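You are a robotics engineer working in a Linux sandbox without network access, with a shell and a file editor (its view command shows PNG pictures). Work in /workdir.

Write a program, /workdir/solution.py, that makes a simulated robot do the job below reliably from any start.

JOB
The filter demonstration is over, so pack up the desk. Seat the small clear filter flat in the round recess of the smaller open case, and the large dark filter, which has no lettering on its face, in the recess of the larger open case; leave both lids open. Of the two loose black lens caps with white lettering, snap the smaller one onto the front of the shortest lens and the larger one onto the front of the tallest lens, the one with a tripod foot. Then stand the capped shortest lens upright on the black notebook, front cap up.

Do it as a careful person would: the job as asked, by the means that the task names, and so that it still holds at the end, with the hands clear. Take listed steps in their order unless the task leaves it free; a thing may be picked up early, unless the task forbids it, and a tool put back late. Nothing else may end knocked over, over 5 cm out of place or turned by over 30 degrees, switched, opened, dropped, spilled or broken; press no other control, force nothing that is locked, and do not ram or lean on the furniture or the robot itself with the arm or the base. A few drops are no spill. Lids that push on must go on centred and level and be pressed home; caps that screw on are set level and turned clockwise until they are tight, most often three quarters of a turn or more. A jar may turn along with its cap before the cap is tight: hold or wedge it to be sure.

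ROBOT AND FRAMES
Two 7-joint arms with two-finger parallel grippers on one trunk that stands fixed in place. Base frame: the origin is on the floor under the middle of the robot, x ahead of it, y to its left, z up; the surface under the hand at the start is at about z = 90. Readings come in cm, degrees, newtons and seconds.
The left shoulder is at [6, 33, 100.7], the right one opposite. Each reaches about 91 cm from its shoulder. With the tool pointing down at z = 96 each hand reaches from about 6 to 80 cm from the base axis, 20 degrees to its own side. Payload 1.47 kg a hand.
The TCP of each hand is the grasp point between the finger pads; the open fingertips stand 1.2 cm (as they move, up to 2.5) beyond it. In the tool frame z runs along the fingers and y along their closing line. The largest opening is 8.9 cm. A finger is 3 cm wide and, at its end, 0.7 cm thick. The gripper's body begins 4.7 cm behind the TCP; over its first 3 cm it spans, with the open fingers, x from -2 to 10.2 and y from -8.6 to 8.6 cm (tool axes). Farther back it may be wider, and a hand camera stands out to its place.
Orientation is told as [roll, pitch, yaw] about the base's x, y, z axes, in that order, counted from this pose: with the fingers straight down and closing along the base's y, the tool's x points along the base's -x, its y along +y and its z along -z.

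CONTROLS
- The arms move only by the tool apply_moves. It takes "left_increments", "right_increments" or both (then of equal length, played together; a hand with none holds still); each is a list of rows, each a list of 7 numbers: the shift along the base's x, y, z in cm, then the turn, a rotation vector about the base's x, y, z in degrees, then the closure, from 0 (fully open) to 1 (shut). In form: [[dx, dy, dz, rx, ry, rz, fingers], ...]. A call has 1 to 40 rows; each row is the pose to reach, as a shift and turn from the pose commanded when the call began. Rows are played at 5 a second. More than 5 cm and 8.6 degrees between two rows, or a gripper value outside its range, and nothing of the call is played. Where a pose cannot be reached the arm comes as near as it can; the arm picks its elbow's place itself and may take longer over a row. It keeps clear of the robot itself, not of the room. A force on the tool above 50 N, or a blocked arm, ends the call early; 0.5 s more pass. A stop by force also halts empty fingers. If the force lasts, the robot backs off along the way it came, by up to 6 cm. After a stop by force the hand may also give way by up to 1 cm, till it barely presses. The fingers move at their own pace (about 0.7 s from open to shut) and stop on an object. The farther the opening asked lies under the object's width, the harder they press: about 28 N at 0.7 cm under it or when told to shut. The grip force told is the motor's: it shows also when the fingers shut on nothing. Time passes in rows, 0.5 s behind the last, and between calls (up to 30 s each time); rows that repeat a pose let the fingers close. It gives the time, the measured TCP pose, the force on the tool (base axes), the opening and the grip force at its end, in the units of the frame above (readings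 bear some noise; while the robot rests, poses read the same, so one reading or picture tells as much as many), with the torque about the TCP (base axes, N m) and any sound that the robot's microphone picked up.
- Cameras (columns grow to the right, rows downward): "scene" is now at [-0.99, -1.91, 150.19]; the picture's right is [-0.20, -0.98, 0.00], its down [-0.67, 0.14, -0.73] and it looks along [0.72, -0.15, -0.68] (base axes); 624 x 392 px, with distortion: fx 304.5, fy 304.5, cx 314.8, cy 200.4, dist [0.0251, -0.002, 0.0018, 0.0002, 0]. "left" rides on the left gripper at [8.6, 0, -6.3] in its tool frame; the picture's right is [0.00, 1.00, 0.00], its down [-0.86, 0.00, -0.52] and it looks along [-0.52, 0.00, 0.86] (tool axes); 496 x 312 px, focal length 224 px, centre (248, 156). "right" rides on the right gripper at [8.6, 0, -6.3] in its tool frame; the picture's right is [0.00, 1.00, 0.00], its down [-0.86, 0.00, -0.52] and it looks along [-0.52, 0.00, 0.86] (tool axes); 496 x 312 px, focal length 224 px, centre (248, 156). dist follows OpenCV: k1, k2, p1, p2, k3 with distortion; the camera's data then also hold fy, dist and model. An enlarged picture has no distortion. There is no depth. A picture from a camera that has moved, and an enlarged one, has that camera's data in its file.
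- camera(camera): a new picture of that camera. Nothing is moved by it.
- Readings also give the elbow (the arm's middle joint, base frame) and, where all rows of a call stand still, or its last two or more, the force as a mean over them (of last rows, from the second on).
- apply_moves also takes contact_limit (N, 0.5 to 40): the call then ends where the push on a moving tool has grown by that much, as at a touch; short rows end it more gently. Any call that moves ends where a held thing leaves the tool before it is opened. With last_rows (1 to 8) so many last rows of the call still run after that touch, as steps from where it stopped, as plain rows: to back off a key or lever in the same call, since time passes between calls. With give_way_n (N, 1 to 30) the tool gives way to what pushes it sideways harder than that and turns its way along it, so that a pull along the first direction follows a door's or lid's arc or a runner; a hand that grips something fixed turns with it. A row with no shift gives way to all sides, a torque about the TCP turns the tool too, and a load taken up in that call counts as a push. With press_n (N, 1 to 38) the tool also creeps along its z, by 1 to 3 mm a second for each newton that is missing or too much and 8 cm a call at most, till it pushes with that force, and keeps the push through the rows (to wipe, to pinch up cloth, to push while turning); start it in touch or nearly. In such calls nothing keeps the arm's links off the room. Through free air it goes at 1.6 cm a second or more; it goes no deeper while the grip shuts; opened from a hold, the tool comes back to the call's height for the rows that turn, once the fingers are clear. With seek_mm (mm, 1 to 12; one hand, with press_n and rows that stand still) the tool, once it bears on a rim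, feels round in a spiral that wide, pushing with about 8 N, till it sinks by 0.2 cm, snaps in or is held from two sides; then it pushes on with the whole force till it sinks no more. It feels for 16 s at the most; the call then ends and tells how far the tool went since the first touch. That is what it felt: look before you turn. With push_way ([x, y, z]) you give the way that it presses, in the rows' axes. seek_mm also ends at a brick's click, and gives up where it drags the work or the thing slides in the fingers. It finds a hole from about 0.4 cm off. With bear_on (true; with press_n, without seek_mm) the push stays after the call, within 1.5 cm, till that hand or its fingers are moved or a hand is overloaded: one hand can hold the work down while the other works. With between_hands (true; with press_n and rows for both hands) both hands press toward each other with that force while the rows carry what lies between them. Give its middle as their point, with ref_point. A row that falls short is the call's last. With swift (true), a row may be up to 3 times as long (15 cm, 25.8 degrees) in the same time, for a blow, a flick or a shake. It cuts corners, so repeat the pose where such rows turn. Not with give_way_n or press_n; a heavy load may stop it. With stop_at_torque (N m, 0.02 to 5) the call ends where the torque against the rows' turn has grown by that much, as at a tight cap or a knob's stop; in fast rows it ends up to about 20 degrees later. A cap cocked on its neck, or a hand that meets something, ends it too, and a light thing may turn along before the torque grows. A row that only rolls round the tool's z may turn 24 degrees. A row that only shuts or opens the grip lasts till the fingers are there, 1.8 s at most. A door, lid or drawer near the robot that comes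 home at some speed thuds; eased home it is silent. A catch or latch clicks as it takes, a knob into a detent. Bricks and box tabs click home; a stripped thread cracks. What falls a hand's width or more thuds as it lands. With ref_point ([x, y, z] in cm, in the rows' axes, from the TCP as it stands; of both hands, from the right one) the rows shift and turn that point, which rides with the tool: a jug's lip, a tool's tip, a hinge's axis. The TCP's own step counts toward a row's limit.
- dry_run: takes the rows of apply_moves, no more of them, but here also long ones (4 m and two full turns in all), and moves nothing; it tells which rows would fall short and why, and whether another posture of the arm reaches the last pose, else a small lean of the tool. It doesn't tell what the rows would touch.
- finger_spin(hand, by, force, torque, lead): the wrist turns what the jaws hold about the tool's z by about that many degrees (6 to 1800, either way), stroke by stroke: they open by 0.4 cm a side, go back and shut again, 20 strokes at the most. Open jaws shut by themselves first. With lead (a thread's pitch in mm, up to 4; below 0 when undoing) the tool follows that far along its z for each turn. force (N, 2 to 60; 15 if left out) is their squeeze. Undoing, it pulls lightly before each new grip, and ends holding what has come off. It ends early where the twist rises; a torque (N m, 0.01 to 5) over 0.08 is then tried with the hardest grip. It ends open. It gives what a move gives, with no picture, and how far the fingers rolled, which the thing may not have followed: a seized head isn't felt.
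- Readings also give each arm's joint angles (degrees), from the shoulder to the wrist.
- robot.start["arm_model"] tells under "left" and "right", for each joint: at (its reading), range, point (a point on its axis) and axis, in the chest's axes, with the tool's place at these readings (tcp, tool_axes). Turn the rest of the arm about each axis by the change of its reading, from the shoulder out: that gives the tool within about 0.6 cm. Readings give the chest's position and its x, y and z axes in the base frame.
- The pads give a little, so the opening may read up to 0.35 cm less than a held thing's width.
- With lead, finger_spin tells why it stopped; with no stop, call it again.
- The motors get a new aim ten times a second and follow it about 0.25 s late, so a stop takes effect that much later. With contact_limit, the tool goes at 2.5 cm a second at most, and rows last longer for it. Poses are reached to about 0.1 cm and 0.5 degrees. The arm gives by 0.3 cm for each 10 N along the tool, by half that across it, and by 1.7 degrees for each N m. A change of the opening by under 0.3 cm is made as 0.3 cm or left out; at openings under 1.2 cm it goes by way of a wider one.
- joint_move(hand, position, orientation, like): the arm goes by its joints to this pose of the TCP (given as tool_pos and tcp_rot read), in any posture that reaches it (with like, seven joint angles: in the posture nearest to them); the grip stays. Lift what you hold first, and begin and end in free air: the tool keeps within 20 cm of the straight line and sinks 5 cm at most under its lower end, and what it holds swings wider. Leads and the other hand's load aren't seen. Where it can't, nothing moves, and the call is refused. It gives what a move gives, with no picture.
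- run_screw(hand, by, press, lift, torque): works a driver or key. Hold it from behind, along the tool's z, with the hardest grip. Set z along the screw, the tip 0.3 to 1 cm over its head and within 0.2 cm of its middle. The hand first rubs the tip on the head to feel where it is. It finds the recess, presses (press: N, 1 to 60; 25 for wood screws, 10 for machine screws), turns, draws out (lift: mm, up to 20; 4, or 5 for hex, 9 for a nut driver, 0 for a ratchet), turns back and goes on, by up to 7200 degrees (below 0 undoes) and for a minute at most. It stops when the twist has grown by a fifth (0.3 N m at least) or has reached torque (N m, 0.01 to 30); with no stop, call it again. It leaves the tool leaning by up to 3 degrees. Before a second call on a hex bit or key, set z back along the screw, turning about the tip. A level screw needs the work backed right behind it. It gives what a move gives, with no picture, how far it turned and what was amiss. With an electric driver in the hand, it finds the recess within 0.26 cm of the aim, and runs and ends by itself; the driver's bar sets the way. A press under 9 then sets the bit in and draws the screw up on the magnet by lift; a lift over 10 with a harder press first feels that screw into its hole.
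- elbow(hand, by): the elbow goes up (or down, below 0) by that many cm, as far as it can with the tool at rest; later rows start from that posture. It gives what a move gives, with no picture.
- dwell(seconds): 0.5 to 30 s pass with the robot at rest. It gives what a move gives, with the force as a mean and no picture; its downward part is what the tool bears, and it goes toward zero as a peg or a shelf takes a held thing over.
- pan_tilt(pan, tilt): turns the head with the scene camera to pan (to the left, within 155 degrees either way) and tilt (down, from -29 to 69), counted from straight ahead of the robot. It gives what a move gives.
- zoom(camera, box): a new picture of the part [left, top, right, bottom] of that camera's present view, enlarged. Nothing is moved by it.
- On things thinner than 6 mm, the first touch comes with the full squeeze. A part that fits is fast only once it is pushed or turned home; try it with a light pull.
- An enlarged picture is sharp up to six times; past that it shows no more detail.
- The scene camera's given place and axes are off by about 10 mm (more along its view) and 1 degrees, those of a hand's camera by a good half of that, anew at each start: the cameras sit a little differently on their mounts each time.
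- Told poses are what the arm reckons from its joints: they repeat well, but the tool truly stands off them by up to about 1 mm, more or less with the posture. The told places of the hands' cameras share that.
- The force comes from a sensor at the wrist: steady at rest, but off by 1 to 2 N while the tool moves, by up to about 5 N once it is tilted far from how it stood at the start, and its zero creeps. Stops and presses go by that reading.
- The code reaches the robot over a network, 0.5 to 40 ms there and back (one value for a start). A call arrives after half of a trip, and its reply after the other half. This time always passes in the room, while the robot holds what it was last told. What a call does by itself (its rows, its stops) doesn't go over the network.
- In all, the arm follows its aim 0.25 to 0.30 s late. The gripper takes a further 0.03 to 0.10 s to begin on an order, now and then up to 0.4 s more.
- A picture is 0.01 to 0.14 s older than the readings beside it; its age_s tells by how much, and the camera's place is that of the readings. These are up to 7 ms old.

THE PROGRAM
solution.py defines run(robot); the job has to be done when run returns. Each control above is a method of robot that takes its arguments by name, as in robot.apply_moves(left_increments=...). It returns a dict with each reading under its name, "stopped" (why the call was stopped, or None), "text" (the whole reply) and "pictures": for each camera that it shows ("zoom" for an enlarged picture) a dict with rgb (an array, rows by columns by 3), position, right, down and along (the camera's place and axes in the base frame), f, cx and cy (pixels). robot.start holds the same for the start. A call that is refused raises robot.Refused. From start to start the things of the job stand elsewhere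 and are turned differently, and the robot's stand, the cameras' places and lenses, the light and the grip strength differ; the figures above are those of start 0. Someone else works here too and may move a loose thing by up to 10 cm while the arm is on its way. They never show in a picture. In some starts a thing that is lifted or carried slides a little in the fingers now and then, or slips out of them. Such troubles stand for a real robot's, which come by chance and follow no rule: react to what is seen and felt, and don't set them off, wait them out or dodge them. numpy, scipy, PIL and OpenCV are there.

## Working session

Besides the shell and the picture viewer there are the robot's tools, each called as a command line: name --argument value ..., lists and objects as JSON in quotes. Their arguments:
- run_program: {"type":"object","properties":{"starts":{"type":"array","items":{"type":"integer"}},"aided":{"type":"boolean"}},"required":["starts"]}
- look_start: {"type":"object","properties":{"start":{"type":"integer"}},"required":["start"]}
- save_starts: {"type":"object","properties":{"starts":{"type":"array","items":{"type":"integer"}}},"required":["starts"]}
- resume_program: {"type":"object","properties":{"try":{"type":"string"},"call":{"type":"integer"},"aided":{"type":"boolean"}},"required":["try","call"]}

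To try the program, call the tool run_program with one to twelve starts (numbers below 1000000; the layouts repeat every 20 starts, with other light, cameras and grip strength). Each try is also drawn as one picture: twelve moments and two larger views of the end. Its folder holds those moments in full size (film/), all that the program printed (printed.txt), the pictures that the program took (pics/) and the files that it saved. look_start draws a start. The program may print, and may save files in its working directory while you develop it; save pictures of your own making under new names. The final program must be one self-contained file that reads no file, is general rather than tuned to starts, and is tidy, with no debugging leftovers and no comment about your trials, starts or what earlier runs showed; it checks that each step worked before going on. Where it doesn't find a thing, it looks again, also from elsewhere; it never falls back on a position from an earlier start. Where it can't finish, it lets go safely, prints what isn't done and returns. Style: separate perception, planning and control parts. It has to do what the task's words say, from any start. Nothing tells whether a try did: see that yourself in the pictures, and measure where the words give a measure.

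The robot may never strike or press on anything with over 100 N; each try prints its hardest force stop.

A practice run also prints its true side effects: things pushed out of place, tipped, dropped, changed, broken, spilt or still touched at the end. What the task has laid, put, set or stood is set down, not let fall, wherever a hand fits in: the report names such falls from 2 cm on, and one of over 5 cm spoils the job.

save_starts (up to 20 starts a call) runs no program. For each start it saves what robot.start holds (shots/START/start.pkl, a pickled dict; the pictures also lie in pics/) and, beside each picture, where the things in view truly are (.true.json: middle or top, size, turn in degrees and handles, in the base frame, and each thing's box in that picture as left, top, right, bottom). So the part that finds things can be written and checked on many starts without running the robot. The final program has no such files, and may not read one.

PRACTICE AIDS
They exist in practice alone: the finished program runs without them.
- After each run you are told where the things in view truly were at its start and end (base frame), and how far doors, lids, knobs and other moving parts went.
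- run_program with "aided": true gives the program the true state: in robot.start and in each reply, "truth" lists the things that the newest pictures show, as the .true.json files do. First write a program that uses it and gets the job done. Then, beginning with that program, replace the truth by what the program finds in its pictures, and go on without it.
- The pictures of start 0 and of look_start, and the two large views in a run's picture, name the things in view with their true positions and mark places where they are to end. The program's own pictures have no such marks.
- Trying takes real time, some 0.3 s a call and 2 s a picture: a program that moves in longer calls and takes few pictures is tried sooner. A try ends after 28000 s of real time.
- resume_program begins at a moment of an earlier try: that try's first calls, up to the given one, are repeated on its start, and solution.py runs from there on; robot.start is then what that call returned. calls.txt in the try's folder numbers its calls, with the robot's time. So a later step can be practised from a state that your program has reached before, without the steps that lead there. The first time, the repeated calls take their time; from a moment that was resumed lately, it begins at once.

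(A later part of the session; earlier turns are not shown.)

```bash
cd /workdir; cat src/c_plan.py
```

```text
# ======================================================================================
# Planning
# ======================================================================================

@dataclass(frozen=True)
class Obstacle:
    """An upright prism over a rectangle with rounded corners (a cylinder where half is zero)."""
    at: np.ndarray
    top: float
    radius: float = 0.0
    half: tuple = (0.0, 0.0)
    yaw: float = 0.0
    margin: float = 0.0

    def plan_distance(self, points):
        local = (points[..., :2] - self.at[:2]) @ about(UP, self.yaw)[:2, :2]
        beyond = np.abs(local) - self.half
        return np.linalg.norm(np.maximum(beyond, 0), axis=-1) + np.minimum(beyond.max(-1), 0) - self.radius

    def distance(self, points):
        side, above = self.plan_distance(points), points[..., 2] - self.top
        outside = np.hypot(np.maximum(side, 0), np.maximum(above, 0))
        return outside + np.minimum(np.maximum(side, above), 0) - self.margin


def obstacles_of(thing):
    """Prisms around a thing, grown by the doubt about its place."""
    (a, b), base = thing.half, thing.at[2] - thing.rest_height

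    def prism(x, y, top, radius=0.0, half=(0.0, 0.0)):
        middle = thing.offset(x, y)
        slope = norm(thing.up[:2]) * (radius + max(half)) - (middle - thing.at) @ thing.up
        return Obstacle(middle, base + top + slope, radius + thing.doubt, half, thing.yaw)

    if thing.kind == "case":
        return [prism(0, 0, 0.7, half=(a, b)), prism(1.5 * a, 0, 1.15, half=(a / 2 + 0.15, b)),
                prism(2.5 * a, 0, 1.5, half=(a / 2, b))]
    if thing.kind == "book":
        return [prism(0, 0, thing.shape.height, half=(a, b))]
    prisms = [prism(0, 0, thing.shape.height + CAP_HEIGHT * (thing.kind == "lens"), thing.shape.radius)]
    if thing.shape is TALL_LENS:
        prisms += [prism(5.6, 0, 8.2, 0.2, (2.1, 1.1)), prism(7.4, 0, 14.1, 0.2, (0.3, 1.8)), prism(0, 4.6, 8.0, 0.9)]
    return prisms


def footprint(thing):
    """Points that cover what a flat thing takes up on the desk."""
    if thing.kind != "case":
        return np.vstack([thing.at + share * thing.shape.radius * heading_ring(24) for share in (0.5, 1)])
    a, b = thing.half
    return thing.box(np.linspace(-a, 3 * a, 21), np.linspace(-b, b, 9), [0])


def clearance(balls, obstacles):
    """The least gap between balls (rows of x, y, z, radius) and obstacles."""
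    return min((float((o.distance(balls[:, :3]) - balls[:, 3]).min()) for o in obstacles), default=99.0)


def finger_balls(gap):
    """The fingers and their links as balls in the tool frame."""
    tip, balls = tip_reach(gap), []
    for side in (-1, 1):
        pad = gap / 2
        for x in (-1.2, -0.4, 0.4, 1.2):
            balls.append((x, side * (pad + 0.35), tip - 0.35, 0.4))
        for x in (-0.85, 0.0, 0.85):
            balls += [(x, side * (pad + 0.7), tip - back, 0.75) for back in (1.6, 2.6, 3.6)]
        for x in (-0.5, 0.5):
            balls += [(x, side * (pad + 1.2), tip - 4.5, 1.0), (x, side * (pad + 2.4), tip - 6.1, 1.1)]
        balls += [(0.0, side * min(7.7, pad + 3.8), tip - 7.6, 1.1), (0.0, side * 6.0, -7.7, 1.1)]
    return np.array(balls)


PALM_BALLS = np.array(
    [(x, y, -5.4, 0.9) for x in (-1.2, 0.5, 2.2) for y in (-4.3, -2.2, 0, 2.2, 4.3)]
    + [(x, y, z, 1.3) for z, xs in ((-7.5, (-1.3, 2.1)), (-10, (-1.8, 2.3)), (-12.5, (-2.2, 2.5)))
       for x in xs for y in (-3.9, -2, 0, 2, 3.9)]
    + [(-4.5, y, z, 1.3) for y in (-2, 0, 2) for z in (-9.1, -11)]
    + [(9.3, 0, -7.8, 2.2), (7.0, 0, -10.3, 0.9), (5.0, 0, -11.5, 0.9), (0, 4.6, -16.3, 1.2)]
    + [(0, 0, z, 3.9) for z in (-13, -15.5, -18, -21, -24.5)])


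def hand_balls(pose, gap, extra=()):
    local = np.vstack([finger_balls(gap), PALM_BALLS, np.reshape(extra, (-1, 4))])
    return np.column_stack([pose.at + local[:, :3] @ pose.axes.T, local[:, 3]])


@dataclass(frozen=True)
class Grip:
    """Where a thing sits in the hand: the middle of its underside and its up, both in the tool frame."""
    at: np.ndarray
    up: np.ndarray
    tips: float
    lean: float

    @classmethod
    def planned(cls, gap, tips, lean=0.0):
        """The fingers lean about their closing line, and their lowest corner is so high above the underside."""
        up = np.array([np.sin(np.radians(lean)), 0, -np.cos(np.radians(lean))])
        contact = np.array([-np.clip(lean / 10, -0.9, 0.9), 0, tip_reach(gap)])
        corner = np.array([-1.5 * np.sign(lean), 0, tip_reach(gap)])
        return cls(contact + ((corner - contact) @ up - tips) * up, up, tips, lean)

    def taken(self, pose, at, up):
        """The grip on a thing at a given place; the fingers centre it between them."""
        return replace(self, at=(at - pose.at) @ pose.axes * [1, 0, 1], up=up @ pose.axes)

    def thing_at(self, pose):
        return pose.at + pose.axes @ self.at, pose.axes @ self.up

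    def tool_pose(self, at, up, yaw):
        """The tool pose with a given yaw that brings the thing to a place."""
        pose = Pose(at, yaw, up)
        for _ in range(6):
            pose = replace(pose, up=unit(pose.up + up - pose.axes @ self.up))
        return pose.shifted(-pose.axes @ self.at)

    def balls(self, shape):
        """The held thing as balls in the tool frame."""
        across = np.cross([0, 1, 0], self.up)
        disc = heading_ring(20) @ [across, np.cross(self.up, across), self.up]
        return np.array([(*(self.at + z * self.up + (shape.radius - 0.3) * spoke), 0.4)
                         for z in np.arange(0.4, shape.height, 1.5) for spoke in disc])


class Kinematics:
    """One arm's joints, and the posture that it takes by itself along a row of tool poses."""
    LEAST_ELBOW = 33.0
    JOINT_MARGIN = 4.0

    def __init__(self, model, chest, chest_axes):
        self.chest, self.chest_axes = np.array(chest, float), np.array(chest_axes, float).T
        self.zero = np.array(model["at"], float)
        self.points = np.array(model["point"], float)
        self.axes = np.array([unit(a) for a in model["axis"]])
        self.tcp, self.tool_axes = np.array(model["tcp"], float), np.array(model["tool_axes"], float).T
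        self.limits = np.array(model["range"], float) + [self.JOINT_MARGIN, -self.JOINT_MARGIN]
        self.limits[3, 0] = self.LEAST_ELBOW
        self.shoulder = self.chest + self.chest_axes @ self.points[0]
        self.sense = float(np.sign(self.axes[0, 2]))

    def forward(self, joints):
        turn, shift = self.chest_axes, self.chest
        points, axes = np.empty((7, 3)), np.empty((7, 3))
        for i in range(7):
            points[i], axes[i] = turn @ self.points[i] + shift, turn @ self.axes[i]
            turn = turn @ about(self.axes[i], joints[i] - self.zero[i])
            shift = points[i] - turn @ self.points[i]
        return points, axes, turn @ self.tcp + shift, turn @ self.tool_axes

    def solve(self, joints, pose, rounds=12):
        """The joint angles for a pose that are reached with the least change, or None.

        A joint that is already beyond its limit may stay there, but go no farther."""
        joints, goal = np.array(joints, float), pose.axes
        low, high = np.minimum(self.limits[:, 0], joints), np.maximum(self.limits[:, 1], joints)
        for _ in range(rounds):
            points, axes, tcp, tool = self.forward(joints)
            error = np.r_[(pose.at - tcp) / 30, np.cross(tool.T, goal.T).sum(0) / 2]
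            if np.abs(error).max() < 1e-3:
                return joints if (joints >= low).all() and (joints <= high).all() else None
            jacobian = np.vstack([np.cross(axes, tcp - points).T / 30, axes.T])
            change = jacobian.T @ np.linalg.solve(jacobian @ jacobian.T + 1e-4 * np.eye(6), error)
            joints += np.degrees(change) * min(1.0, 0.3 / np.abs(change).max())
            if joints[3] < low[3] - 15:
                break
        return None

    def plain_yaw(self, at):
        """The yaw at which the last joint stands in the middle of its range."""
        return bearing(at - self.shoulder) + 180.0

    def elbow_up(self, pose):
        """The posture for a pose with the arm in an upright plane, or None."""
        azimuth, spin = bearing(pose.at - self.shoulder), pose.yaw - self.plain_yaw(pose.at)
        guess = np.clip([self.sense * azimuth, 0, 0, 100, 0, 80, -self.sense * spin], *self.limits.T)
        return self.solve(guess, pose, rounds=40) if abs(spin) < 180 else None

    def pose_of(self, at, axes, joints):
        up = -axes[:, 2]
        yaw = bearing(leaning(up).T @ -axes[:, 0])
        about_yaw = self.plain_yaw(at) - self.sense * joints[6]
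        return Pose(np.array(at, float), about_yaw + wrapped(yaw - about_yaw), up)

    def link_balls(self, joints):
        """Wrist, forearm and upper arm as balls in the base frame."""
        points, axes, _, tool = self.forward(joints)
        elbow, wrist, flange = points[3], points[5], points[6]
        root = wrist + axes[4] * ((elbow - wrist) @ axes[4])
        neck = flange - 7.0 * tool[:, 2]
        balls = [(*(neck + s * (wrist - neck)), 4.2) for s in (0.33, 0.66)]
        for s in np.linspace(0, 1, 12):
            across = axes[5] if s < 0.5 else axes[3]
            balls += [(*(wrist + s * (root - wrist) + y * across), 4.3 + s) for y in (-3.5, 0, 3.5)]
        balls += [(*(self.shoulder + s * (elbow - self.shoulder)), 8.0) for s in (0.3, 0.65, 1.0)]
        return np.array(balls)

    def room_along(self, joints, poses, gap, obstacles, load=(), enough=-99.0):
        """The least clearance along poses and the last posture; (-99, None) where they are out of reach."""
        room = 99.0
        column = [Obstacle(self.shoulder, self.shoulder[2] + 6, 8.0)]
        for pose in poses:
            joints = self.solve(joints, pose)
            if joints is None:
                return -99.0, None
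            hand = hand_balls(pose, gap, load)
            room = min(room, clearance(np.vstack([hand, self.link_balls(joints)]), obstacles),
                       clearance(hand, column))
            if room < enough:
                return room, None
        return room, joints


HOVER = 3.4
TOUCH_GAP = 2.5
RELEASE = 0.5
MOST_SLIDE = 4.2
GOOD_ACCESS = 3.4
TIP_HEIGHT = {"clear filter": 0.38, "dark filter": 0.38, "cap": 0.4, "lens": 4.45}
PLAY = {"case": 0.1, "lens": 0.2}


def planned_grip(thing, lean=0.0):
    return Grip.planned(thing.width, TIP_HEIGHT[thing.kind] - abs(lean) / 200, lean)


def open_gap(thing):
    return min(FULL_GAP, thing.width + 1.4)


def seat_of(host):
    """Where the underside of a thing belongs on its host, and which way is up there."""
    height = {"case": 0.0, "lens": host.shape.height - CAP_SKIRT, "book": host.shape.height}[host.kind]
    return host.at + height * host.up, host.up


@dataclass(frozen=True)
class Station:
    """A tool pose at which the fingers work, and how good it is."""
    merit: float
    grip: Grip
    pose: Pose


class Planner:
    """Chooses from where one hand looks, how it takes hold and which way it travels."""
    LEAST_ROOM = 0.7
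    TRAVEL_ROOM = 2.0
    DETOUR_ROUNDS = 250

    def __init__(self, kinematics, desk, view_from):
        self.kinematics, self.desk, self.view_from = kinematics, desk, view_from
        self.random = np.random.default_rng(0)

    @property
    def floor(self):
        """The desk with the flat things on it."""
        return Obstacle(np.zeros(3), self.desk.height + 1.5, 500.0)

    def tall(self, *without):
        return [o for t in self.desk.present(*without) if t.kind == "lens" for o in obstacles_of(t)]

    def low(self, *without):
        return [o for t in self.desk.present(*without) if t.kind != "lens" and not t.host for o in obstacles_of(t)]

    def distance(self, at):
        return norm(flat(at - self.kinematics.shoulder))

    def station(self, grip, at, up, gap, without, yaw=None, turn_cost=0.003, extra=()):
        """The best way to bring a grip to a place (and on by the extra shifts), or None where there is no room.

        The fingers keep off the things that are not left out; they may come down on a lid if need be."""
        tall, low, plain = self.tall(*without), self.low(*without), self.kinematics.plain_yaw(at)
        lids = [o for thing in without if thing.kind == "case" for o in obstacles_of(thing)[1:]]
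        yaw, stretch, options = plain if yaw is None else yaw, max(0.0, self.distance(at) - 55) / 30, []
        for spin in range(-160, 161, 10):
            pose = grip.tool_pose(at, up, plain + spin)
            poses = [pose] + [pose.shifted(shift) for shift in extra]
            balls = np.vstack([hand_balls(p, gap) for p in poses])
            room, beside = clearance(balls, tall), clearance(balls, low)
            if room >= self.LEAST_ROOM and beside >= 0:
                merit = min(room, 3.0) - stretch + 2 * min(beside, 0.6) + 4 * np.clip(clearance(balls, lids), -0.2, 0.05)
                options.append((merit - abs(spin) / 400 - turn_cost * abs(pose.yaw - yaw), poses))
        for merit, poses in sorted(options, key=lambda option: -option[0]):
            joints = self.kinematics.elbow_up(poses[0])
            poses = poses + [p.raised(height) for height in (HOVER / 2, HOVER) for p in (poses[-1], poses[0])]
            if joints is not None and self.kinematics.room_along(joints, poses, gap, tall)[0] >= self.LEAST_ROOM:
                return Station(merit, grip, poses[0])
        return None

    def pick_station(self, thing, lean, yaw=None, turn_cost=0.003):
        return self.station(planned_grip(thing, lean), thing.at, thing.up, open_gap(thing), [thing], yaw, turn_cost)

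    def put_station(self, thing, grip, host, yaw=None):
        """A lens is held by a ring that turns, so it is best not turned on the way."""
        at, up = seat_of(host)
        inward = unit(flat(self.kinematics.shoulder - at))
        stations = (self.station(grip, at + nearer * inward, up, thing.width + RELEASE, [thing, host], yaw,
                                 0.1 if thing.kind == "lens" else 0.003)
                    for nearer in ((0, 1.5, 3) if host.kind == "book" else (0,)))
        return next(filter(None, stations), None)

    def transfer(self, thing, host, lean):
        """The station for picking up a thing that lets it be put on its host, with the merit of both, or None."""
        pick = self.pick_station(thing, lean)
        put = pick and self.put_station(thing, pick.grip, host, pick.pose.yaw)
        if put and thing.kind == "lens":
            pick = self.pick_station(thing, lean, put.pose.yaw, 0.1)
        return put and replace(pick, merit=min(pick.merit, put.merit))

    def viewpoints(self, thing, yaw, gap, load=(), heights=(7, 11, 17, 25), margin=1.5):
        """Tool poses from which the camera has a thing in plain view; those near a yaw and a height come first."""
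        plain, tall = self.kinematics.plain_yaw(thing.top), self.tall()
        outline = thing.top + (thing.shape.radius + margin) * heading_ring(16)
        yaw = plain + np.clip(yaw - plain, -160, 160)
        options = [(abs(turn) / 25 + rank + abs(x + 2) / 6 + abs(y) / 5 + lean / 8, yaw + turn, height, x, y, lean)
                   for turn in range(-320, 321, 20) if abs(yaw + turn - plain) <= 160
                   for rank, height in enumerate(heights) for x in (-2, -7, 4) for y in (0, -6, 6)
                   for lean in ((0,) if len(load) else (0, 20))]
        for _, yaw, height, x, y, lean in sorted(options):
            up = self.leaning_out(thing.top, lean)
            pose = Pose(thing.top + height * up, yaw, up)
            pose = pose.shifted(pose.axes @ [x, y, 0])
            balls, view = hand_balls(pose, gap, load), self.view_from(pose)
            if clearance(balls, tall) < self.TRAVEL_ROOM or not view.shows(outline):
                continue
            rays = view.at + np.linspace(0.15, 0.97, 16)[:, None, None] * (outline - view.at)
            hidden = (np.linalg.norm(rays[..., None, :] - balls[:, :3], axis=-1) < balls[:, 3] + 0.1).any(-1)
            hidden |= np.any([o.distance(rays) < 0 for o in self.tall(thing)], axis=0)
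            if hidden.any(0).mean() < 0.3 and self.kinematics.elbow_up(pose) is not None:
                yield pose

    def leaning_out(self, at, lean):
        return unit(UP - np.tan(np.radians(lean)) * unit(flat(at - self.kinematics.shoulder)))

    def high_pose(self, at, height=34.0, lean=0.0, farthest=45.0):
        """A pose well above everything, in the direction of a place; leaning out, the camera looks straight down."""
        shoulder = self.kinematics.shoulder
        out = unit(flat(at - shoulder))
        at = flat(shoulder) + out * np.clip(self.distance(at) - 5, 27, farthest) + (self.desk.height + height) * UP
        return Pose(at, self.kinematics.plain_yaw(at), self.leaning_out(at, lean))

    def within_reach(self, pose):
        inward = unit(flat(self.kinematics.shoulder - pose.at))
        drawn_in = (pose.shifted(step * inward) for step in range(0, 30, 3))
        return next((p for p in drawn_in if self.kinematics.elbow_up(p) is not None), pose)

    def plain_routes(self, start, goal, loaded):
        """Up, across and down.  What is carried stays low, an empty hand goes high."""
        short = norm(flat(goal.at - start.at)) < 10
        level = max(start.at[2], goal.at[2], self.desk.height + (0 if loaded or short else 11.0))
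        for z in [level] if loaded else [level, max(level, self.desk.height + 28)]:
            yield [self.within_reach(start.at_height(z)), self.within_reach(goal.at_height(z)), goal]

    def detour(self, joints, start, goal, loaded, follow):
        """Grows a tree of short random moves till the goal can be reached from one of them; waypoints or None."""
        tree = [([start], joints)]
        low, high = np.minimum(start.at, goal.at) - [16, 16, 0], np.maximum(start.at, goal.at) + [16, 16, 0]
        for share in np.linspace(0, 1, self.DETOUR_ROUNDS):
            ceiling = high + max(0, self.desk.height + 32 - high[2]) * (share ** 3 if loaded else 1) * UP
            aim = start.towards(goal, self.random.uniform())
            aim = Pose(self.random.uniform(low, ceiling), aim.yaw + self.random.uniform(-50, 50), aim.up)
            apart = [norm(path[-1].at - aim.at) + abs(path[-1].yaw - aim.yaw) / 8 for path, _ in tree]
            path, posture = tree[np.argmin(apart)]
            path = path + [path[-1].towards(aim, min(1, 9 / min(apart)))]
            posture = follow(posture, path[-2:])
            if posture is None:
                continue
            tree.append((path, posture))
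            for ending in ([goal], [goal.at_height(max(goal.at[2], path[-1].at[2])), goal]):
                if follow(posture, path[-1:] + ending) is not None:
                    path = path + ending
                    for k in range(len(path) - 2, 0, -1):
                        if follow(joints, path[:k] + path[k + 1:]) is not None:
                            del path[k]
                    return path[1:]
        return None

    def route(self, joints, start, goal, gap, load=()):
        """Waypoints that keep clear of everything, or come no nearer to it than the two ends are; or None."""
        def follow(posture, path):
            poses = between(path[0], path[1:], 2.0, 8.0)
            if all(clearance(hand_balls(pose, gap, load), obstacles) >= 0 for pose in poses):
                return self.kinematics.room_along(posture, poses, gap, obstacles, load, 0.0)[1]
            return None

        postures = [posture for posture in (joints, self.kinematics.elbow_up(goal)) if posture is not None]
        ends = np.vstack([hand_balls(pose, gap, load) for pose in (start, goal)]
                         + [self.kinematics.link_balls(posture) for posture in postures])
        for room in (self.TRAVEL_ROOM, self.LEAST_ROOM):
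            obstacles = [replace(o, margin=min(room, clearance(ends, [o]) - 0.2)) for o in self.tall() + [self.floor]]
            plain = (way for way in self.plain_routes(start, goal, len(load) > 0)
                     if follow(joints, [start] + way) is not None)
            waypoints = next(plain, None) or self.detour(joints, start, goal, len(load) > 0, follow)
            if waypoints:
                return waypoints
        return None

    def bare_stations(self, grip, gap, near, radius, yaw=None, turn_cost=0.003, shun=()):
        """Stations at places in the last wide picture with nothing but desk around them, the nearest first."""
        known = self.tall() + self.low() + list(shun)
        around = np.vstack([share * radius * heading_ring(16) for share in (0.3, 0.7, 1)])
        for at in sorted(self.desk.search.places(2.0, near, 40.0), key=lambda place: norm(flat(place - near))):
            if 25 < self.distance(at) < 66 and min(o.plan_distance(at) for o in known) > radius \
                    and self.desk.cluttered(at + around).max() < 0.5:
                station = self.station(grip, at, UP, gap, [], yaw, turn_cost)
                if station and station.merit > 3:
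                    yield station

    def slide_station(self, case, shift):
        """The fingertips stand in the recess; they lean where they must."""
        stations = (self.station(Grip.planned(TOUCH_GAP, 0.0, lean), case.at, UP, TOUCH_GAP, [case],
                                 extra=(shift / 2, shift)) for lean in (0, -15, 15, -30, 30))
        return max(filter(None, stations), key=lambda s: s.merit - abs(s.grip.lean) / 15, default=None)


def room_around(desk, thing):
    """The least gap between a flat thing's footprint and each other thing's."""
    points = footprint(thing)
    return np.array([min(o.plan_distance(points).min() + other.doubt
                         for o in obstacles_of(other)[:1 if other.kind == "lens" else None])
                     for other in desk.standing(thing)])


def helpful_slides(desk, planners, case, disc):
    """Shifts that give a case more room, to lie flat or for the hand, as (gain, shift), the best first.

    It stays within a few cm of where it was and bumps into nothing."""
    crowded = not all(desk.lies_flat(other) for other in desk.standing() if other.kind == "case")

    def worth(moved):
        stations = [planner.put_station(disc, planned_grip(disc), moved) for planner in planners]
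        access = max((min(station.merit, GOOD_ACCESS) for station in stations if station), default=-2.0)
        return access + crowded * min(room_around(desk, moved).min(), 2.0)

    now, least, options = worth(case), np.minimum(room_around(desk, case) - 0.1, 0.4), []
    if now > GOOD_ACCESS - 0.6 and not crowded:
        return []
    for length, way in product((1.5, 3.0, MOST_SLIDE), heading_ring(16)):
        shift = length * way
        path = [replace(case, at=case.at + share * shift) for share in (0.5, 1.0)]
        if norm(case.slid + shift) < MOST_SLIDE + 0.01 and all((room_around(desk, p) >= least).all() for p in path) \
                and desk.cluttered(footprint(path[-1])).mean() < 0.1:
            options.append((worth(path[-1]) - now - 0.05 * length, shift))
    return sorted((option for option in options if option[0] > 0.25), key=lambda option: -option[0])
```

```bash
cd /workdir; cat src/d_control.py; cat src/f_job.py
```

```text
# ======================================================================================
# Control
# ======================================================================================

class Trouble(Exception):
    """A step went wrong; the job looks again and repeats it."""


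class Moved(Trouble):
    """A thing is no longer where it was measured."""


class Link:
    """The robot's calls, with the newest readings and the sounds heard since they were last asked for."""

    def __init__(self, robot):
        self.robot, self.reading, self.sounds = robot, dict(robot.start), []

    def call(self, name, **arguments):
        try:
            reply = getattr(self.robot, name)(**arguments)
        except self.robot.Refused as refusal:
            raise Trouble(f"{name} was refused: {refusal}") from None
        self.reading.update(reply)
        if reply.get("heard"):
            self.sounds.append(str(reply["heard"]))
        return reply

    def heard(self):
        sounds, self.sounds = " ".join(self.sounds), []
        return sounds


class Arm:
    """Moves one arm.  Keeps the commanded pose (aim), since rows count from it."""
    ROWS_A_CALL = 20

    def __init__(self, link, side):
        self.link, self.side = link, side
        start = link.reading
        self.kinematics = Kinematics(start["arm_model"][side], start["chest position"], start["chest axes"])
        self.aim, self.opening = self.pose, FULL_GAP
        self.dither = np.random.default_rng(0)

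    def read(self, name):
        return np.array(self.link.reading[f"{self.side}_{name}"], float)

    @property
    def joints(self):
        return self.read("joint angles")

    @property
    def gap(self):
        return float(self.read("finger_gap"))

    @property
    def gripping(self):
        return self.gap > self.opening + 0.2

    @property
    def pose(self):
        axes = Rotation.from_euler("xyz", self.read("tcp_rot"), degrees=True).as_matrix() @ TOOL_DOWN
        return self.kinematics.pose_of(self.read("tool_pos"), axes, self.joints)

    def play(self, poses, **options):
        """Runs through poses; tells why it stopped, or None."""
        closure = float(np.clip(1 - self.opening / FULL_GAP, 0, 1))
        for first in range(0, len(poses), self.ROWS_A_CALL):
            part, back = poses[first:first + self.ROWS_A_CALL], self.aim.axes.T
            rows = [[*map(float, p.at - self.aim.at),
                     *map(float, Rotation.from_matrix(p.axes @ back).as_rotvec(degrees=True)), closure] for p in part]
            reply = self.link.call("apply_moves", **{f"{self.side}_increments": rows}, **options)
            self.aim, pose = part[-1], self.pose
            if reply["stopped"] or norm(pose.at - self.aim.at) > 0.2:
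                self.aim = pose if norm(pose.up - self.aim.up) > 0.015 or abs(pose.yaw - self.aim.yaw) > 1 \
                    else replace(self.aim, at=pose.at)
            if reply["stopped"]:
                return reply["stopped"]
        return None

    def move(self, *waypoints, step=4.0, rest=0):
        """Goes through free air, and rests for so many rows at each waypoint."""
        poses = [pose for start, goal in zip((self.aim,) + waypoints, waypoints)
                 for pose in between(start, [goal], step) + [goal] * rest]
        stopped = self.play(poses)
        if not stopped and norm(self.pose.at - poses[-1].at) > 0.2:
            stopped = self.play(between(self.aim, poses[-1:], min(step, 1.0)))
        if stopped or norm(self.pose.at - poses[-1].at) > 0.5:
            raise Trouble(f"the {self.side} arm did not arrive: {stopped or 'out of reach'}")

    def swing(self, pose, joints):
        """Goes by the joints to a pose in a given posture; tells whether it got there."""
        angles = Rotation.from_matrix(pose.axes @ TOOL_DOWN).as_euler("xyz", degrees=True)
        try:
            self.link.call("joint_move", hand=self.side, position=[*map(float, pose.at)],
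                           orientation=[*map(float, angles)], like=[*map(float, joints)])
        except Trouble:
            return False
        self.aim = self.pose
        arrived = norm(self.aim.at - pose.at) < 0.5
        if arrived:
            self.aim = replace(pose, yaw=self.aim.yaw + wrapped(pose.yaw - self.aim.yaw))
        return arrived

    def set_fingers(self, opening):
        self.opening = min(opening, FULL_GAP)
        self.play([self.aim] * 2)

    def touch(self, goal, force=2.0, step=0.1):
        """Creeps to a pose; tells whether it met something on the way."""
        return bool(self.play(between(self.aim, [goal], step), contact_limit=force))

    def press(self, force, against, along=np.zeros(3)):
        """Pushes on a surface with a given normal for a moment, and perhaps moves along it meanwhile."""
        poses = between(self.aim, [self.aim.shifted(along)], 0.35)
        stopped = self.play(poses + poses[-1:] * 4, press_n=force, push_way=[*map(float, -against)])
        self.aim = replace(self.aim, at=self.pose.at)
        if stopped:
            raise Trouble(f"the {self.side} arm could not press: {stopped}")

    def settle(self, goal, sideways=0.03, height=0.04):
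        """Brings the measured TCP close to the goal.  The joints move in small steps, so the aim is varied."""
        for attempt in range(25):
            error, slack = goal.at - self.pose.at, 1 + attempt / 8
            if norm(error[:2]) <= sideways * slack and abs(error[2]) <= height * slack:
                note("settled", attempt, error.round(2), level=1)
                return
            up = unit(goal.up + flat(self.dither.uniform(-0.005, 0.005, 3)))
            self.play([Pose(goal.at + np.clip(error / 2, -0.05, 0.05), goal.yaw, up)])


class Camera:
    """Takes enlarged pictures; these have no distortion."""

    def __init__(self, link, name):
        self.link, self.name, self.mount = link, name, Mount()
        self.whole = View(link.reading["pictures"][name], self.mount)

    def zoom(self, points=None):
        """A picture of the part of the view that holds these points, or of all of it."""
        low, high = np.zeros(2), np.array(self.whole.size, float)
        if points is not None:
            pixels = self.whole.project(points)
            middle, half = (pixels.max(0) + pixels.min(0)) / 2, np.ptp(pixels, axis=0) / 2 + 4
            half = np.minimum(np.clip((half / high).max(), 0.06, 0.5) * high, high / 2)
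            middle = np.clip(middle, half, high - half)
            low, high = middle - half, middle + half
        box = [*map(int, np.round(np.r_[low, high]))]
        return View(self.link.call("zoom", camera=self.name, box=box)["pictures"]["zoom"], self.mount)


class HandCamera(Camera):
    def __init__(self, link, arm):
        super().__init__(link, arm.side)
        self.arm, pose = arm, arm.pose
        self.offset, self.turn = (self.whole.told_at - pose.at) @ pose.axes, pose.axes.T @ self.whole.told_axes

    def from_pose(self, pose):
        """The whole view's geometry with the tool at a pose."""
        self.whole.told_at, self.whole.told_axes = pose.at + pose.axes @ self.offset, pose.axes @ self.turn
        return self.whole

    def zoom(self, points=None):
        pose = self.arm.pose
        self.from_pose(pose)
        view = super().zoom(points)
        view.cover(finger_hulls(pose, self.arm.gap))
        return view
# ======================================================================================
# The job
# ======================================================================================

class Job:
    ATTEMPTS = 6
    LOOKOUTS = ((-35, 45), (5, 45), (45, 45), (70, 30), (-10, 30), (-60, 33))
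    LEANS = ((0,), (-8, 8), (-14, 14))

    def __init__(self, robot):
        self.link, self.desk = Link(robot), Desk()
        self.head = Camera(self.link, "scene")
        self.hands = [Hand(self.link, side, self.desk) for side in ("left", "right")]
        self.failures, self.troubled, self.misses, self.reasons = 0, False, {}, {}

    # ---- finding and measuring ----

    def use(self, hand):
        """Only one hand works at a time; the other waits at its side."""
        for other in self.hands:
            if other is not hand:
                other.park()
        return hand

    def hands_for(self, thing):
        return sorted(self.hands, key=lambda h: h.planner.distance(thing.at) + 5 * h.parked + 12 * (not h.calibrated))

    def look_with_head(self):
        self.use(None)
        view = self.head.zoom()
        for hand in self.hands:
            arm = hand.arm
            column = [(*(arm.kinematics.shoulder - drop * UP), 8.5) for drop in (0, 8, 16, 24)]
            view.cover(ball_hulls(np.vstack([arm.kinematics.link_balls(arm.joints),
                                             hand_balls(arm.pose, arm.gap)[::3], column])))
        self.desk.take_in(view, 3.5)

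    def survey(self, *wanted):
        """Looks where missing things last were, then with the head, then with each hand from several places."""
        def missing():
            return [thing.name for thing in wanted if not thing.found]

        for thing in wanted:
            if thing.lost:
                self.use(self.hands_for(thing)[0]).overview(thing.at)
        if missing():
            self.look_with_head()
        for hand, (outward, farthest) in product(self.hands, self.LOOKOUTS):
            if missing():
                self.use(hand).overview(hand.direction(outward), farthest)
        if missing():
            raise Trouble("not found: " + ", ".join(missing()))

    def ready(self, hand):
        """Puts a hand to work; the first time, its camera is calibrated, on an empty recess if one is near."""
        self.use(hand)
        if not hand.calibrated:
            def effort(thing):
                return abs(hand.planner.distance(thing.at) - 42) + 10 * self.misses.get(thing.name, 0)

            low = [t for t in self.desk.standing() if t.shape.height < 1 and t.found and not self.desk.filled(t)]
            if not low:
                raise Trouble("there is nothing to calibrate a camera on")
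            target = min(low, key=lambda t: effort(t) + {"large case": 0, "small case": 8}.get(t.name, 25))
            level = min(low, key=lambda t: effort(t) + 30 * (t.kind != "cap"))
            hand.overview(target.at)
            if not self.desk.felt:
                self.desk.set_height(hand.feel_desk(target.at))
            self.misses[target.name] = self.misses.get(target.name, 0) + 1
            hand.calibrate(target, level)
            self.misses = {}
        return hand

    def measure(self, thing):
        self.survey(thing)
        first, second = self.hands_for(thing)
        hand = self.ready(second if self.failures % 3 == 2 and second.planner.distance(thing.at) < 68 else first)
        hand.overview(thing.at)
        if thing.kind != "book":
            hand.measure(thing)
        note("yaw", thing, thing.yaw, level=1)

    # ---- making ready ----

    def get_bearings(self):
        desk = self.desk
        things = [thing for thing in desk.things if thing.name not in ("spare lens", "clear filter")]
        self.survey(*things)
        for hand in self.hands:
            if any(hand is min(self.hands, key=lambda h: h.planner.distance(thing.at)) for thing in things):
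                self.ready(hand)
        self.measure(desk["tall lens"])

    def take(self, thing, stations):
        """Picks a thing up with the hand that has the best station, upright if it can; None if there is none."""
        for leans in self.LEANS:
            options = [(station.merit - 0.3 * hand.parked - (not hand.calibrated), hand, station)
                       for hand, lean in product(self.hands, leans) if (station := stations(hand.planner, lean))]
            if options:
                _, hand, station = max(options, key=lambda option: option[0])
                note("plan", thing.name, hand.side, station, level=1)
                self.ready(hand).pick(thing, station)
                return hand
        return None

    def set_aside(self, thing, near):
        hand = self.take(thing, lambda planner, lean: planner.pick_station(thing, lean))
        if not hand:
            raise Trouble(f"neither hand can take the {thing.name}")
        hand.put_down(near)

    def lay_flat(self, thing):
        """Measures a thing; one that lies on something else is first laid on the bare desk."""
        self.measure(thing)
        if not self.desk.lies_flat(thing):
            self.set_aside(thing, thing.at)
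            self.measure(thing)
        thing.fallen = False

    def free_cases(self, *pairs):
        """Slides empty cases a little where they lie on one another or leave the hand no room."""
        for _ in range(4):
            for _, case in pairs:
                self.measure(case)
            planners = [hand.planner for hand in self.hands]
            slides = [(gain, case, shift) for disc, case in pairs
                      for gain, shift in helpful_slides(self.desk, planners, case, disc)[:6]]
            for gain, case, shift in sorted(slides, key=lambda slide: -slide[0]):
                options = [(hand, station) for hand in self.hands if (station := hand.planner.slide_station(case, shift))]
                if options:
                    hand, station = max(options, key=lambda option: option[1].merit - abs(option[1].grip.lean) / 15)
                    note("slide", case, shift.round(1), gain, hand.side, station)
                    self.ready(hand).slide(case, station, shift)
                    break
            else:
                return

    # ---- the steps ----

    def fetch(self, thing, host):
        """Brings a thing down onto its host; gives the hand that holds it there."""
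        self.measure(host)
        self.lay_flat(thing)
        hand = self.take(thing, lambda planner, lean: planner.transfer(thing, host, lean))
        if not hand:
            self.set_aside(thing, thing.at + min(15, norm(host.at - thing.at)) * unit(flat(host.at - thing.at)))
            raise Trouble(f"neither hand could take the {thing.name} straight to the {host.name}")
        hand.lower_onto(host, hand.carry_to(host))
        return hand

    def seat(self, disc, case):
        if self.failures:
            self.free_cases((disc, case))
        hand = self.fetch(disc, case)
        hand.let_go(case)
        disc.at = disc.at - 0.1 * disc.up
        riding = hand.feel_riding(disc, case)
        if riding > (0.065 if self.failures < 3 else 0.15) + 0.03 * (disc.kind == "dark filter"):
            hand.take_back(disc)
            raise Trouble(f"the {disc.name} did not lie flat in its recess")
        hand.draw_back()

    def snap_on(self, cap, lens):
        hand = self.fetch(cap, lens)
        hand.snap(lens)
        hand.let_go(lens)
        hand.draw_back()

    def stand(self, lens, book):
        hand = self.fetch(lens, book)
        hand.let_go(book)
        hand.draw_back()
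        top = book.top[2] + lens.shape.height + CAP_HEIGHT
        met = hand.feel_height(flat(lens.at) + top * UP, UP, TOUCH_GAP)
        note("lens top", met)
        hand.draw_back()
        if met is None or abs(met) > 0.3:
            lens.host, lens.lost = None, True
            raise Trouble(f"the {lens.name} does not stand capped on the {book.name}")

    def attempt(self, step, *things):
        """Repeats a step till it works; after any trouble the hands are freed and things are looked at anew."""
        self.failures = 0
        while self.failures < self.ATTEMPTS:
            try:
                for hand in self.hands if self.troubled else ():
                    hand.come_free()
                self.troubled = False
                for thing in self.desk.things:
                    if thing.fallen and self.failures:
                        self.lay_flat(thing)
                step(*things)
                return
            except Trouble as trouble:
                note("TROUBLE", trouble, level=1)
                self.reasons[things[0] if things else None] = trouble
                self.failures, self.troubled = self.failures + 1, True

    def do(self):
        desk = self.desk
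        filters = [(desk["clear filter"], desk["small case"]), (desk["dark filter"], desk["large case"])]
        caps = [(desk["small cap"], desk["short lens"]), (desk["large cap"], desk["tall lens"])]
        self.attempt(self.get_bearings)
        for name in ("large cap", "small cap", "dark filter"):
            self.attempt(self.lay_flat, desk[name])
        self.attempt(self.free_cases, *filters)
        for pair in filters:
            self.attempt(self.seat, *pair)
        for pair in caps:
            self.attempt(self.snap_on, *pair)
        if desk["small cap"].host:
            self.attempt(self.stand, desk["short lens"], desk["notebook"])
        self.attempt(self.use, None)
        for thing, host in filters + caps + [(desk["short lens"], desk["notebook"])]:
            if thing.host is not host:
                print(f"Not done: putting the {thing.name} on the {host.name}; {self.reasons.get(thing, 'not begun')}.")


def run(robot):
    Job(robot).do()
```

```bash
cd /workdir; cat src/e_hand.py
```

```text
# ======================================================================================
# Control: what a hand can do
# ======================================================================================

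class Hand:
    """One arm with its camera, and the skills that the job is made of."""

    def __init__(self, link, side, desk):
        self.link, self.side, self.desk, self.arm = link, side, desk, Arm(link, side)
        self.camera = HandCamera(link, self.arm)
        self.planner = Planner(self.arm.kinematics, desk, self.camera.from_pose)
        self.held, self.grip, self.calibrated, self.parked = None, None, False, False

    # ---- travelling ----

    @property
    def load(self):
        return self.grip.balls(self.held.shape) if self.held else ()

    @property
    def high(self):
        return self.arm.aim.at[2] > self.desk.height + 31.5

    def travel(self, goal):
        """Goes to a pose if there is a clear way; tells whether there was."""
        arm = self.arm
        waypoints = self.planner.route(arm.joints, arm.aim, goal, arm.gap, self.load)
        note("go", self.side, [(*w.at.round(1), round(w.yaw)) for w in waypoints or ()], level=2)
        if waypoints:
            arm.move(*waypoints, rest=1)
        return bool(waypoints)

    def swing(self, pose):
        """Goes from one high pose to another and ends with the elbow up; a wide swing is made in two."""
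        arm, self.parked = self.arm, False
        here, there = (unit(flat(at - arm.kinematics.shoulder)) for at in (arm.aim.at, pose.at))
        if here @ there < 0.2:
            self.swing(self.planner.high_pose(arm.kinematics.shoulder + 42 * unit(here + there)))
        posture = arm.kinematics.elbow_up(pose)
        if not (posture is not None and arm.swing(pose, posture) or self.travel(pose)):
            raise Trouble(f"the {self.side} hand finds no clear way")

    def visit(self, poses, tries=6):
        """Goes to the first of some poses to which there is a clear way."""
        for goal in islice(poses, tries):
            if self.high and not self.held and (self.parked or goal.at[2] < self.arm.aim.at[2] - 3):
                self.swing(replace(self.planner.high_pose(goal.at, 33.0), yaw=goal.yaw))
            if self.travel(goal):
                return
        raise Trouble(f"the {self.side} hand finds no clear way")

    def go(self, pose):
        self.visit([pose])

    def draw_back(self, height=HOVER):
        self.arm.move(self.arm.aim.raised(0.8), step=0.4)
        self.arm.move(self.arm.aim.raised(height - 0.8), step=2.0)

    def rise(self):
        if not self.high:
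            here = self.arm.aim
            self.visit(replace(self.planner.high_pose(here.at + shift, 33.0), yaw=here.yaw)
                       for shift in np.vstack([np.zeros(3), 15 * heading_ring(5)]))

    def direction(self, outward):
        """A far place at an angle from straight ahead, counted towards this arm's side."""
        shoulder = self.arm.kinematics.shoulder
        return shoulder + 60 * heading(outward * np.sign(shoulder[1]))

    def park(self):
        if not self.parked:
            self.rise()
            self.swing(self.planner.high_pose(self.direction(85), 36.0, farthest=30.0))
            self.parked = True

    # ---- looking ----

    def picture(self, points=None):
        view = self.camera.zoom(points)
        if self.held:
            view.cover(self.held.shape.hulls(*self.grip.thing_at(self.arm.pose), 0.4))
        return view

    def look_around(self):
        self.desk.take_in(self.picture(), 0.8 if self.calibrated else 1.5)

    def overview(self, at, farthest=45.0):
        self.rise()
        self.arm.set_fingers(FULL_GAP)
        self.swing(self.planner.high_pose(at, lean=25.0, farthest=farthest))
        self.look_around()

    def look_from(self, thing, yaw, **options):
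        self.visit(self.planner.viewpoints(thing, yaw, self.arm.gap, self.load, **options))

    def close_up(self, thing):
        view = self.picture(np.vstack(thing.shape.circles(thing.at, thing.up, 1.2 + thing.doubt)))
        view.cover([hull for other in self.desk.present(thing) if other.kind == "lens" for hull in other.hulls(0.3)])
        return view

    def find_again(self, thing):
        """Looks for a thing that is not where it was, from here and from higher up."""
        note("lost", thing)
        thing.doubt = max(thing.doubt, 1.5)
        for turn in (None, 0, 120, -120):
            if turn is not None:
                self.look_from(thing, self.arm.kinematics.plain_yaw(thing.at) + turn, heights=(25, 17, 11), margin=4.0)
            self.look_around()
            if thing in self.desk.seen:
                return
        thing.lost = True
        raise Trouble(f"the {thing.name} is not in sight")

    def measure(self, thing):
        """Fixes a round thing's pose from close up."""
        spin = self.arm.aim.yaw - self.arm.kinematics.plain_yaw(thing.at)
        views = self.views_all_round(thing, (60, -60) if spin > 0 else (-60, 60), ((9, 12, 17, 25, 6),))
        if not self.desk.fix_pose(thing, views):
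            thing.doubt = 1.5
            raise Trouble(f"the {thing.name} could not be measured")

    def confirm(self, thing):
        """A last look before the hand comes down on a thing."""
        if not self.desk.fix_place(thing, self.close_up(thing)):
            self.find_again(thing)
            raise Moved(f"the {thing.name} has been moved")

    def views_all_round(self, thing, spins, heights):
        """Close pictures of a thing from several sides; it is looked for anew if it moves meanwhile."""
        for _ in range(3):
            views, plain = [], self.arm.kinematics.plain_yaw(thing.at)
            for spin, choices in product(spins, heights):
                self.look_from(thing, plain + spin, heights=choices)
                views.append(self.close_up(thing))
                if not self.desk.recognise(thing, views[-1], settle=self.calibrated):
                    break
            else:
                return views
            self.find_again(thing)
        raise Trouble(f"the {thing.name} does not stay in sight")

    def calibrate(self, target, level):
        """Finds how the camera sits on its mount, from a sharp target and, if that is tilted, a level thing."""
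        views = self.views_all_round(target, (-120, 0, 120), ((15, 19, 25), (7, 10, 13)))
        done = self.desk.fix_mount(target, views, self.camera.mount)
        if done and tilt_of(target.up) > 1.0:
            views = self.views_all_round(level, (60, -60), ((10, 14, 18),))
            done = self.desk.fix_mount_height(level, views, self.camera.mount)
        if not done:
            raise Trouble(f"the {self.side} camera could not be calibrated")
        self.calibrated = True

    def check_grip(self):
        """Sees whether the held thing is still in the fingers, and still sits there as it did."""
        thing, pose = self.held, self.arm.pose
        if abs(self.arm.gap - thing.width) > 0.45:
            raise Trouble(f"the {thing.name} has slipped")
        at, up = self.grip.thing_at(pose)
        view = self.camera.zoom(np.vstack(thing.shape.circles(at, up, 1.2)))
        same = fit(thing.shape, [view], at, up, reaches=(0.3, 0.12, 0.08))
        free = fit(thing.shape, [view], at, up, height=0.3, tilt=5.0)
        note("held", thing.name, ((same.at - at) @ pose.axes).round(2), round(same.support, 2), "free", ((free.at - at) @ pose.axes).round(2), np.degrees((free.up - up) @ pose.axes)[:2].round(1), round(free.support, 2), round(free.seen, 2), level=1)
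        note("true in hand", thing, pose, self.grip, level=1)

    # ---- feeling ----

    def feel(self, pose, above, below, sideways=0.1):
        """How far above a pose the tool meets something, or None."""
        self.arm.move(pose.raised(above), step=2.0)
        self.arm.settle(pose.raised(above), sideways, 0.1)
        if self.arm.touch(pose.raised(-below)):
            return float((self.arm.pose.at - pose.at) @ UP / pose.up[2])
        return None

    def feel_desk(self, near):
        """Finds the desk's height with the fingertips, on a bare spot."""
        for station in islice(self.planner.bare_stations(Grip.planned(TOUCH_GAP, 0.0), TOUCH_GAP, near, 2.8), 3):
            self.go(station.pose.raised(HOVER + 2))
            self.arm.set_fingers(TOUCH_GAP)
            met = self.feel(station.pose, HOVER, 3.0)
            self.draw_back(HOVER + 1)
            self.arm.set_fingers(FULL_GAP)
            if met is not None:
                return self.desk.height + met
        raise Trouble("the fingers did not find the desk")

    def feel_height(self, at, up, gap):
        """How far above a place the fingertips meet something when they are so far apart, or None."""
        pose = Grip.planned(gap, 0.0, self.grip.lean).tool_pose(at, up, self.arm.aim.yaw)
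        self.arm.move(pose.raised(1.5), step=0.5)
        self.arm.set_fingers(gap)
        met = self.feel(pose, 1.3, 0.4)
        self.arm.move(pose.raised(1.5), step=0.5)
        return met

    def feel_riding(self, disc, case):
        """By how much a filter that was just let go stands higher over its case's walls than it should."""
        walls, ring = (self.feel_height(case.at, case.up, disc.width + wider) for wider in (RELEASE, -0.9))
        note("probe", disc.name, walls, ring, ring - walls - disc.shape.height + CASE_WALL)
        if walls is None or ring is None:
            return np.inf
        return ring - disc.shape.height - min(walls - CASE_WALL, 0.2)

    # ---- taking ----

    def straddle(self, thing, pose, grip):
        """Brings the open fingers down beside a thing; tells by how much the desk there is higher than thought."""
        clear = thing.shape.height + CAP_HEIGHT + 0.2 - grip.tips
        self.arm.set_fingers(open_gap(thing))
        self.go(pose.raised(max(HOVER, clear + 1)))
        if thing.kind != "lens" and self.desk.lies_flat(thing):
            to_desk = grip.tips + tip_reach(thing.width) - tip_reach(self.arm.gap)
            met = self.feel(pose.raised(-to_desk), clear + to_desk, 0.4)
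            note("desk touch", met, level=1)
            if met is not None and abs(met) < 0.3:
                return met
        else:
            met = self.feel(pose, clear, 0.0)
            if met is None or met < 0.12:
                return met or 0.0
        raise Trouble(f"the fingers did not get down beside the {thing.name}")

    def close_on(self, thing, grip):
        arm = self.arm
        arm.set_fingers(thing.width - 0.9)
        note("gripped", thing.name, self.side, arm.gap, arm.read("gripper_force"))
        if not -0.45 < arm.gap - thing.width < 0.2:
            arm.set_fingers(open_gap(thing))
            raise Trouble(f"the fingers missed the {thing.name}")
        self.held, thing.held, thing.fallen, thing.host = thing, True, False, None
        self.grip = grip.taken(arm.pose, thing.at, thing.up)
        self.draw_back()
        self.check_grip()

    def pick(self, thing, station):
        self.arm.set_fingers(FULL_GAP)
        self.look_from(thing, station.pose.yaw)
        self.confirm(thing)
        pose = station.grip.tool_pose(thing.at, thing.up, station.pose.yaw)
        met = self.straddle(thing, pose, station.grip)
        thing.at = thing.at + met * UP
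        self.arm.move(pose.raised(met), step=1.0)
        self.arm.settle(pose.raised(met), 0.1, 0.03)
        self.close_on(thing, station.grip)

    def take_back(self, thing):
        """Takes hold again of a thing that was just let go."""
        pose = self.grip.tool_pose(thing.at, thing.up, self.arm.aim.yaw)
        self.arm.set_fingers(thing.width + RELEASE + 0.2)
        met = self.feel(pose, 1.3, 0.0)
        if met is not None and met > 0.1:
            raise Trouble(f"the fingers did not get down beside the {thing.name}")
        self.close_on(thing, self.grip)

    # ---- putting ----

    def carry_to(self, host):
        """Takes the held thing to just above its host; gives the tool pose that would seat it."""
        for _ in range(3):
            station = self.planner.put_station(self.held, self.grip, host, self.arm.aim.yaw)
            if not station:
                raise Trouble(f"there is no room to put the {self.held.name} on the {host.name}")
            measured_at = host.at
            try:
                if host.kind != "book":
                    self.look_from(host, station.pose.yaw, heights=(5.5, 8, 11, 17))
                    self.confirm(host)
            except Moved:
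                self.measure(host)
                continue
            pose = station.pose.shifted(host.at - measured_at)
            self.go(pose.raised(HOVER))
            if host.kind == "book" and not self.desk.still_there(host, self.picture()):
                raise Trouble(f"the {host.name} has been moved")
            self.check_grip()
            return pose
        raise Trouble(f"the {host.name} does not stay in place")

    def lower_onto(self, host, pose):
        """Lowers the held thing till it is just above its seat."""
        met = self.feel(pose, 1.6, -0.65)
        if met is None:
            met = self.feel(pose, 0.65, 0.4) if host.kind == "book" else self.find_seat(pose, PLAY[host.kind])
        if met is None or met > 0.6:
            raise Trouble(f"the {self.held.name} does not meet the {host.name} where it should")

    def find_seat(self, pose, play):
        """Touches down on rings of spots till some lie deeper than others, and goes to the middle of those."""
        touches = []
        for spots in (np.vstack([np.zeros(3), 1.15 * heading_ring(4)]), 2.4 * heading_ring(8), 4 * heading_ring(12)):
            for spot in play * spots @ about(UP, pose.yaw).T:
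                met = self.feel(pose.shifted(spot), 0.6, 0.4, sideways=0.06)
                if met is None:
                    return None
                touches.append(flat(self.arm.pose.at - pose.raised(met).at) + met * UP)
                self.arm.move(pose.shifted(spot).raised(0.6), step=0.3)
            heights = np.array(touches)[:, 2]
            if np.ptp(heights) > 0.06:
                break
        deepest = np.array(touches)[heights < heights.min() + 0.035].mean(0)
        note("touches", self.held.name, np.round(touches, 2).tolist(), "->", deepest.round(2))
        seat = pose.shifted(flat(deepest))
        self.arm.settle(seat.raised(0.6), 0.05, 0.1)
        self.arm.move(seat.raised(deepest[2] + 0.12), step=0.2)
        self.arm.settle(seat.raised(deepest[2] + 0.12), 0.025, 0.05)
        return deepest[2]

    def snap(self, lens):
        """Presses the held cap harder and harder till it is heard to snap and felt to sink.

        The arm bends aside under load, so it is steered back over the lens, and the other way as it eases off."""
        arm, axis, steered, heights = self.arm, self.arm.pose.at, np.zeros(3), []
        self.link.heard()
        for force in range(5, 33, 3):
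            back = flat(axis - arm.pose.at)
            arm.press(force, lens.up, back)
            steered, heights = steered + back, heights + [arm.pose.at[2]]
            note("press", force, (arm.pose.at - axis).round(2), arm.read("force"), self.link.sounds, level=1)
            snapped = "snap" in self.link.heard()
            if snapped:
                break
        arm.press(force + 3, lens.up)
        sunk = heights[0] - arm.pose.at[2]
        for lighter in np.linspace(force, 1, 4)[1:]:
            arm.press(float(lighter), lens.up, -steered / 3)
            note("press", lighter, (arm.pose.at - axis).round(2), arm.read("force"), self.link.sounds, level=1)
        note("pressed", force, snapped, sunk, (self.grip.thing_at(arm.pose)[0] - seat_of(lens)[0]).round(2))
        if not snapped or sunk < 0.04 or "pop" in self.link.heard():
            raise Trouble(f"the {self.held.name} did not snap on")

    def let_go(self, host=None):
        """Opens the fingers a little."""
        thing, arm = self.held, self.arm
        thing.at, thing.up = self.grip.thing_at(arm.pose)
        self.held, thing.held, thing.doubt, thing.host = None, False, 0.3, host
        arm.set_fingers(thing.width + RELEASE)

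    def put_down(self, near):
        """Sets the held thing on a bare spot of the desk, clear of where it came from."""
        thing = self.held
        origin = Obstacle(thing.at, 0.0, thing.shape.radius + 2.5)
        stations = self.planner.bare_stations(self.grip, open_gap(thing), near, thing.shape.radius + 1.5,
                                              self.arm.aim.yaw, 0.02 if thing.kind == "lens" else 0.003, [origin])
        for station in islice(stations, 0, 40, 8):
            self.go(station.pose.raised(HOVER))
            met = self.feel(station.pose, HOVER, 1.0)
            if met is not None and met < 1.2 + 1.5 * (thing.kind == "lens"):
                self.let_go()
                thing.at, thing.up, thing.doubt = flat(thing.at) + self.desk.height * UP, UP, 0.8
                note("put down", thing, thing.at.round(1), met)
                self.draw_back()
                return
            self.arm.move(station.pose.raised(HOVER))
        raise Trouble(f"there is no place to set the {thing.name} down")

    def slide(self, case, station, shift):
        """Draws a case along the desk with the fingertips in its recess."""
        self.arm.set_fingers(FULL_GAP)
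        self.look_from(case, station.pose.yaw)
        self.confirm(case)
        pose = station.grip.tool_pose(case.at, UP, station.pose.yaw)
        self.arm.set_fingers(TOUCH_GAP)
        self.go(pose.raised(HOVER))
        if self.feel(pose, 1.5, 1.0) is None:
            raise Trouble(f"the fingers missed the {case.name}")
        case.at, case.slid, case.doubt = case.at + shift, case.slid + shift, 1.0
        self.arm.press(4, UP)
        self.arm.press(4, UP, shift)
        self.draw_back()

    def come_free(self):
        """After trouble: lifts off, and sets down what is still in the fingers."""
        thing = self.held
        if thing and not self.arm.gripping:
            thing.at, thing.up = flat(self.grip.thing_at(self.arm.pose)[0]) + self.desk.height * UP, UP
            self.held, thing.held, thing.lost, thing.fallen, thing.doubt = None, False, True, True, 2.0
            note("fell", thing, thing.at.round(1), self.arm.pose.at.round(1))
        below = [o.top for o in self.planner.tall() if o.plan_distance(self.arm.aim.at) < 2]
        lift = max(below, default=self.desk.height + 1.0) + HOVER + 1.5 - self.arm.aim.at[2]
        if lift > 0.8:
            self.draw_back(min(lift, HOVER + 1))
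        if self.held:
            self.put_down(thing.at)
```

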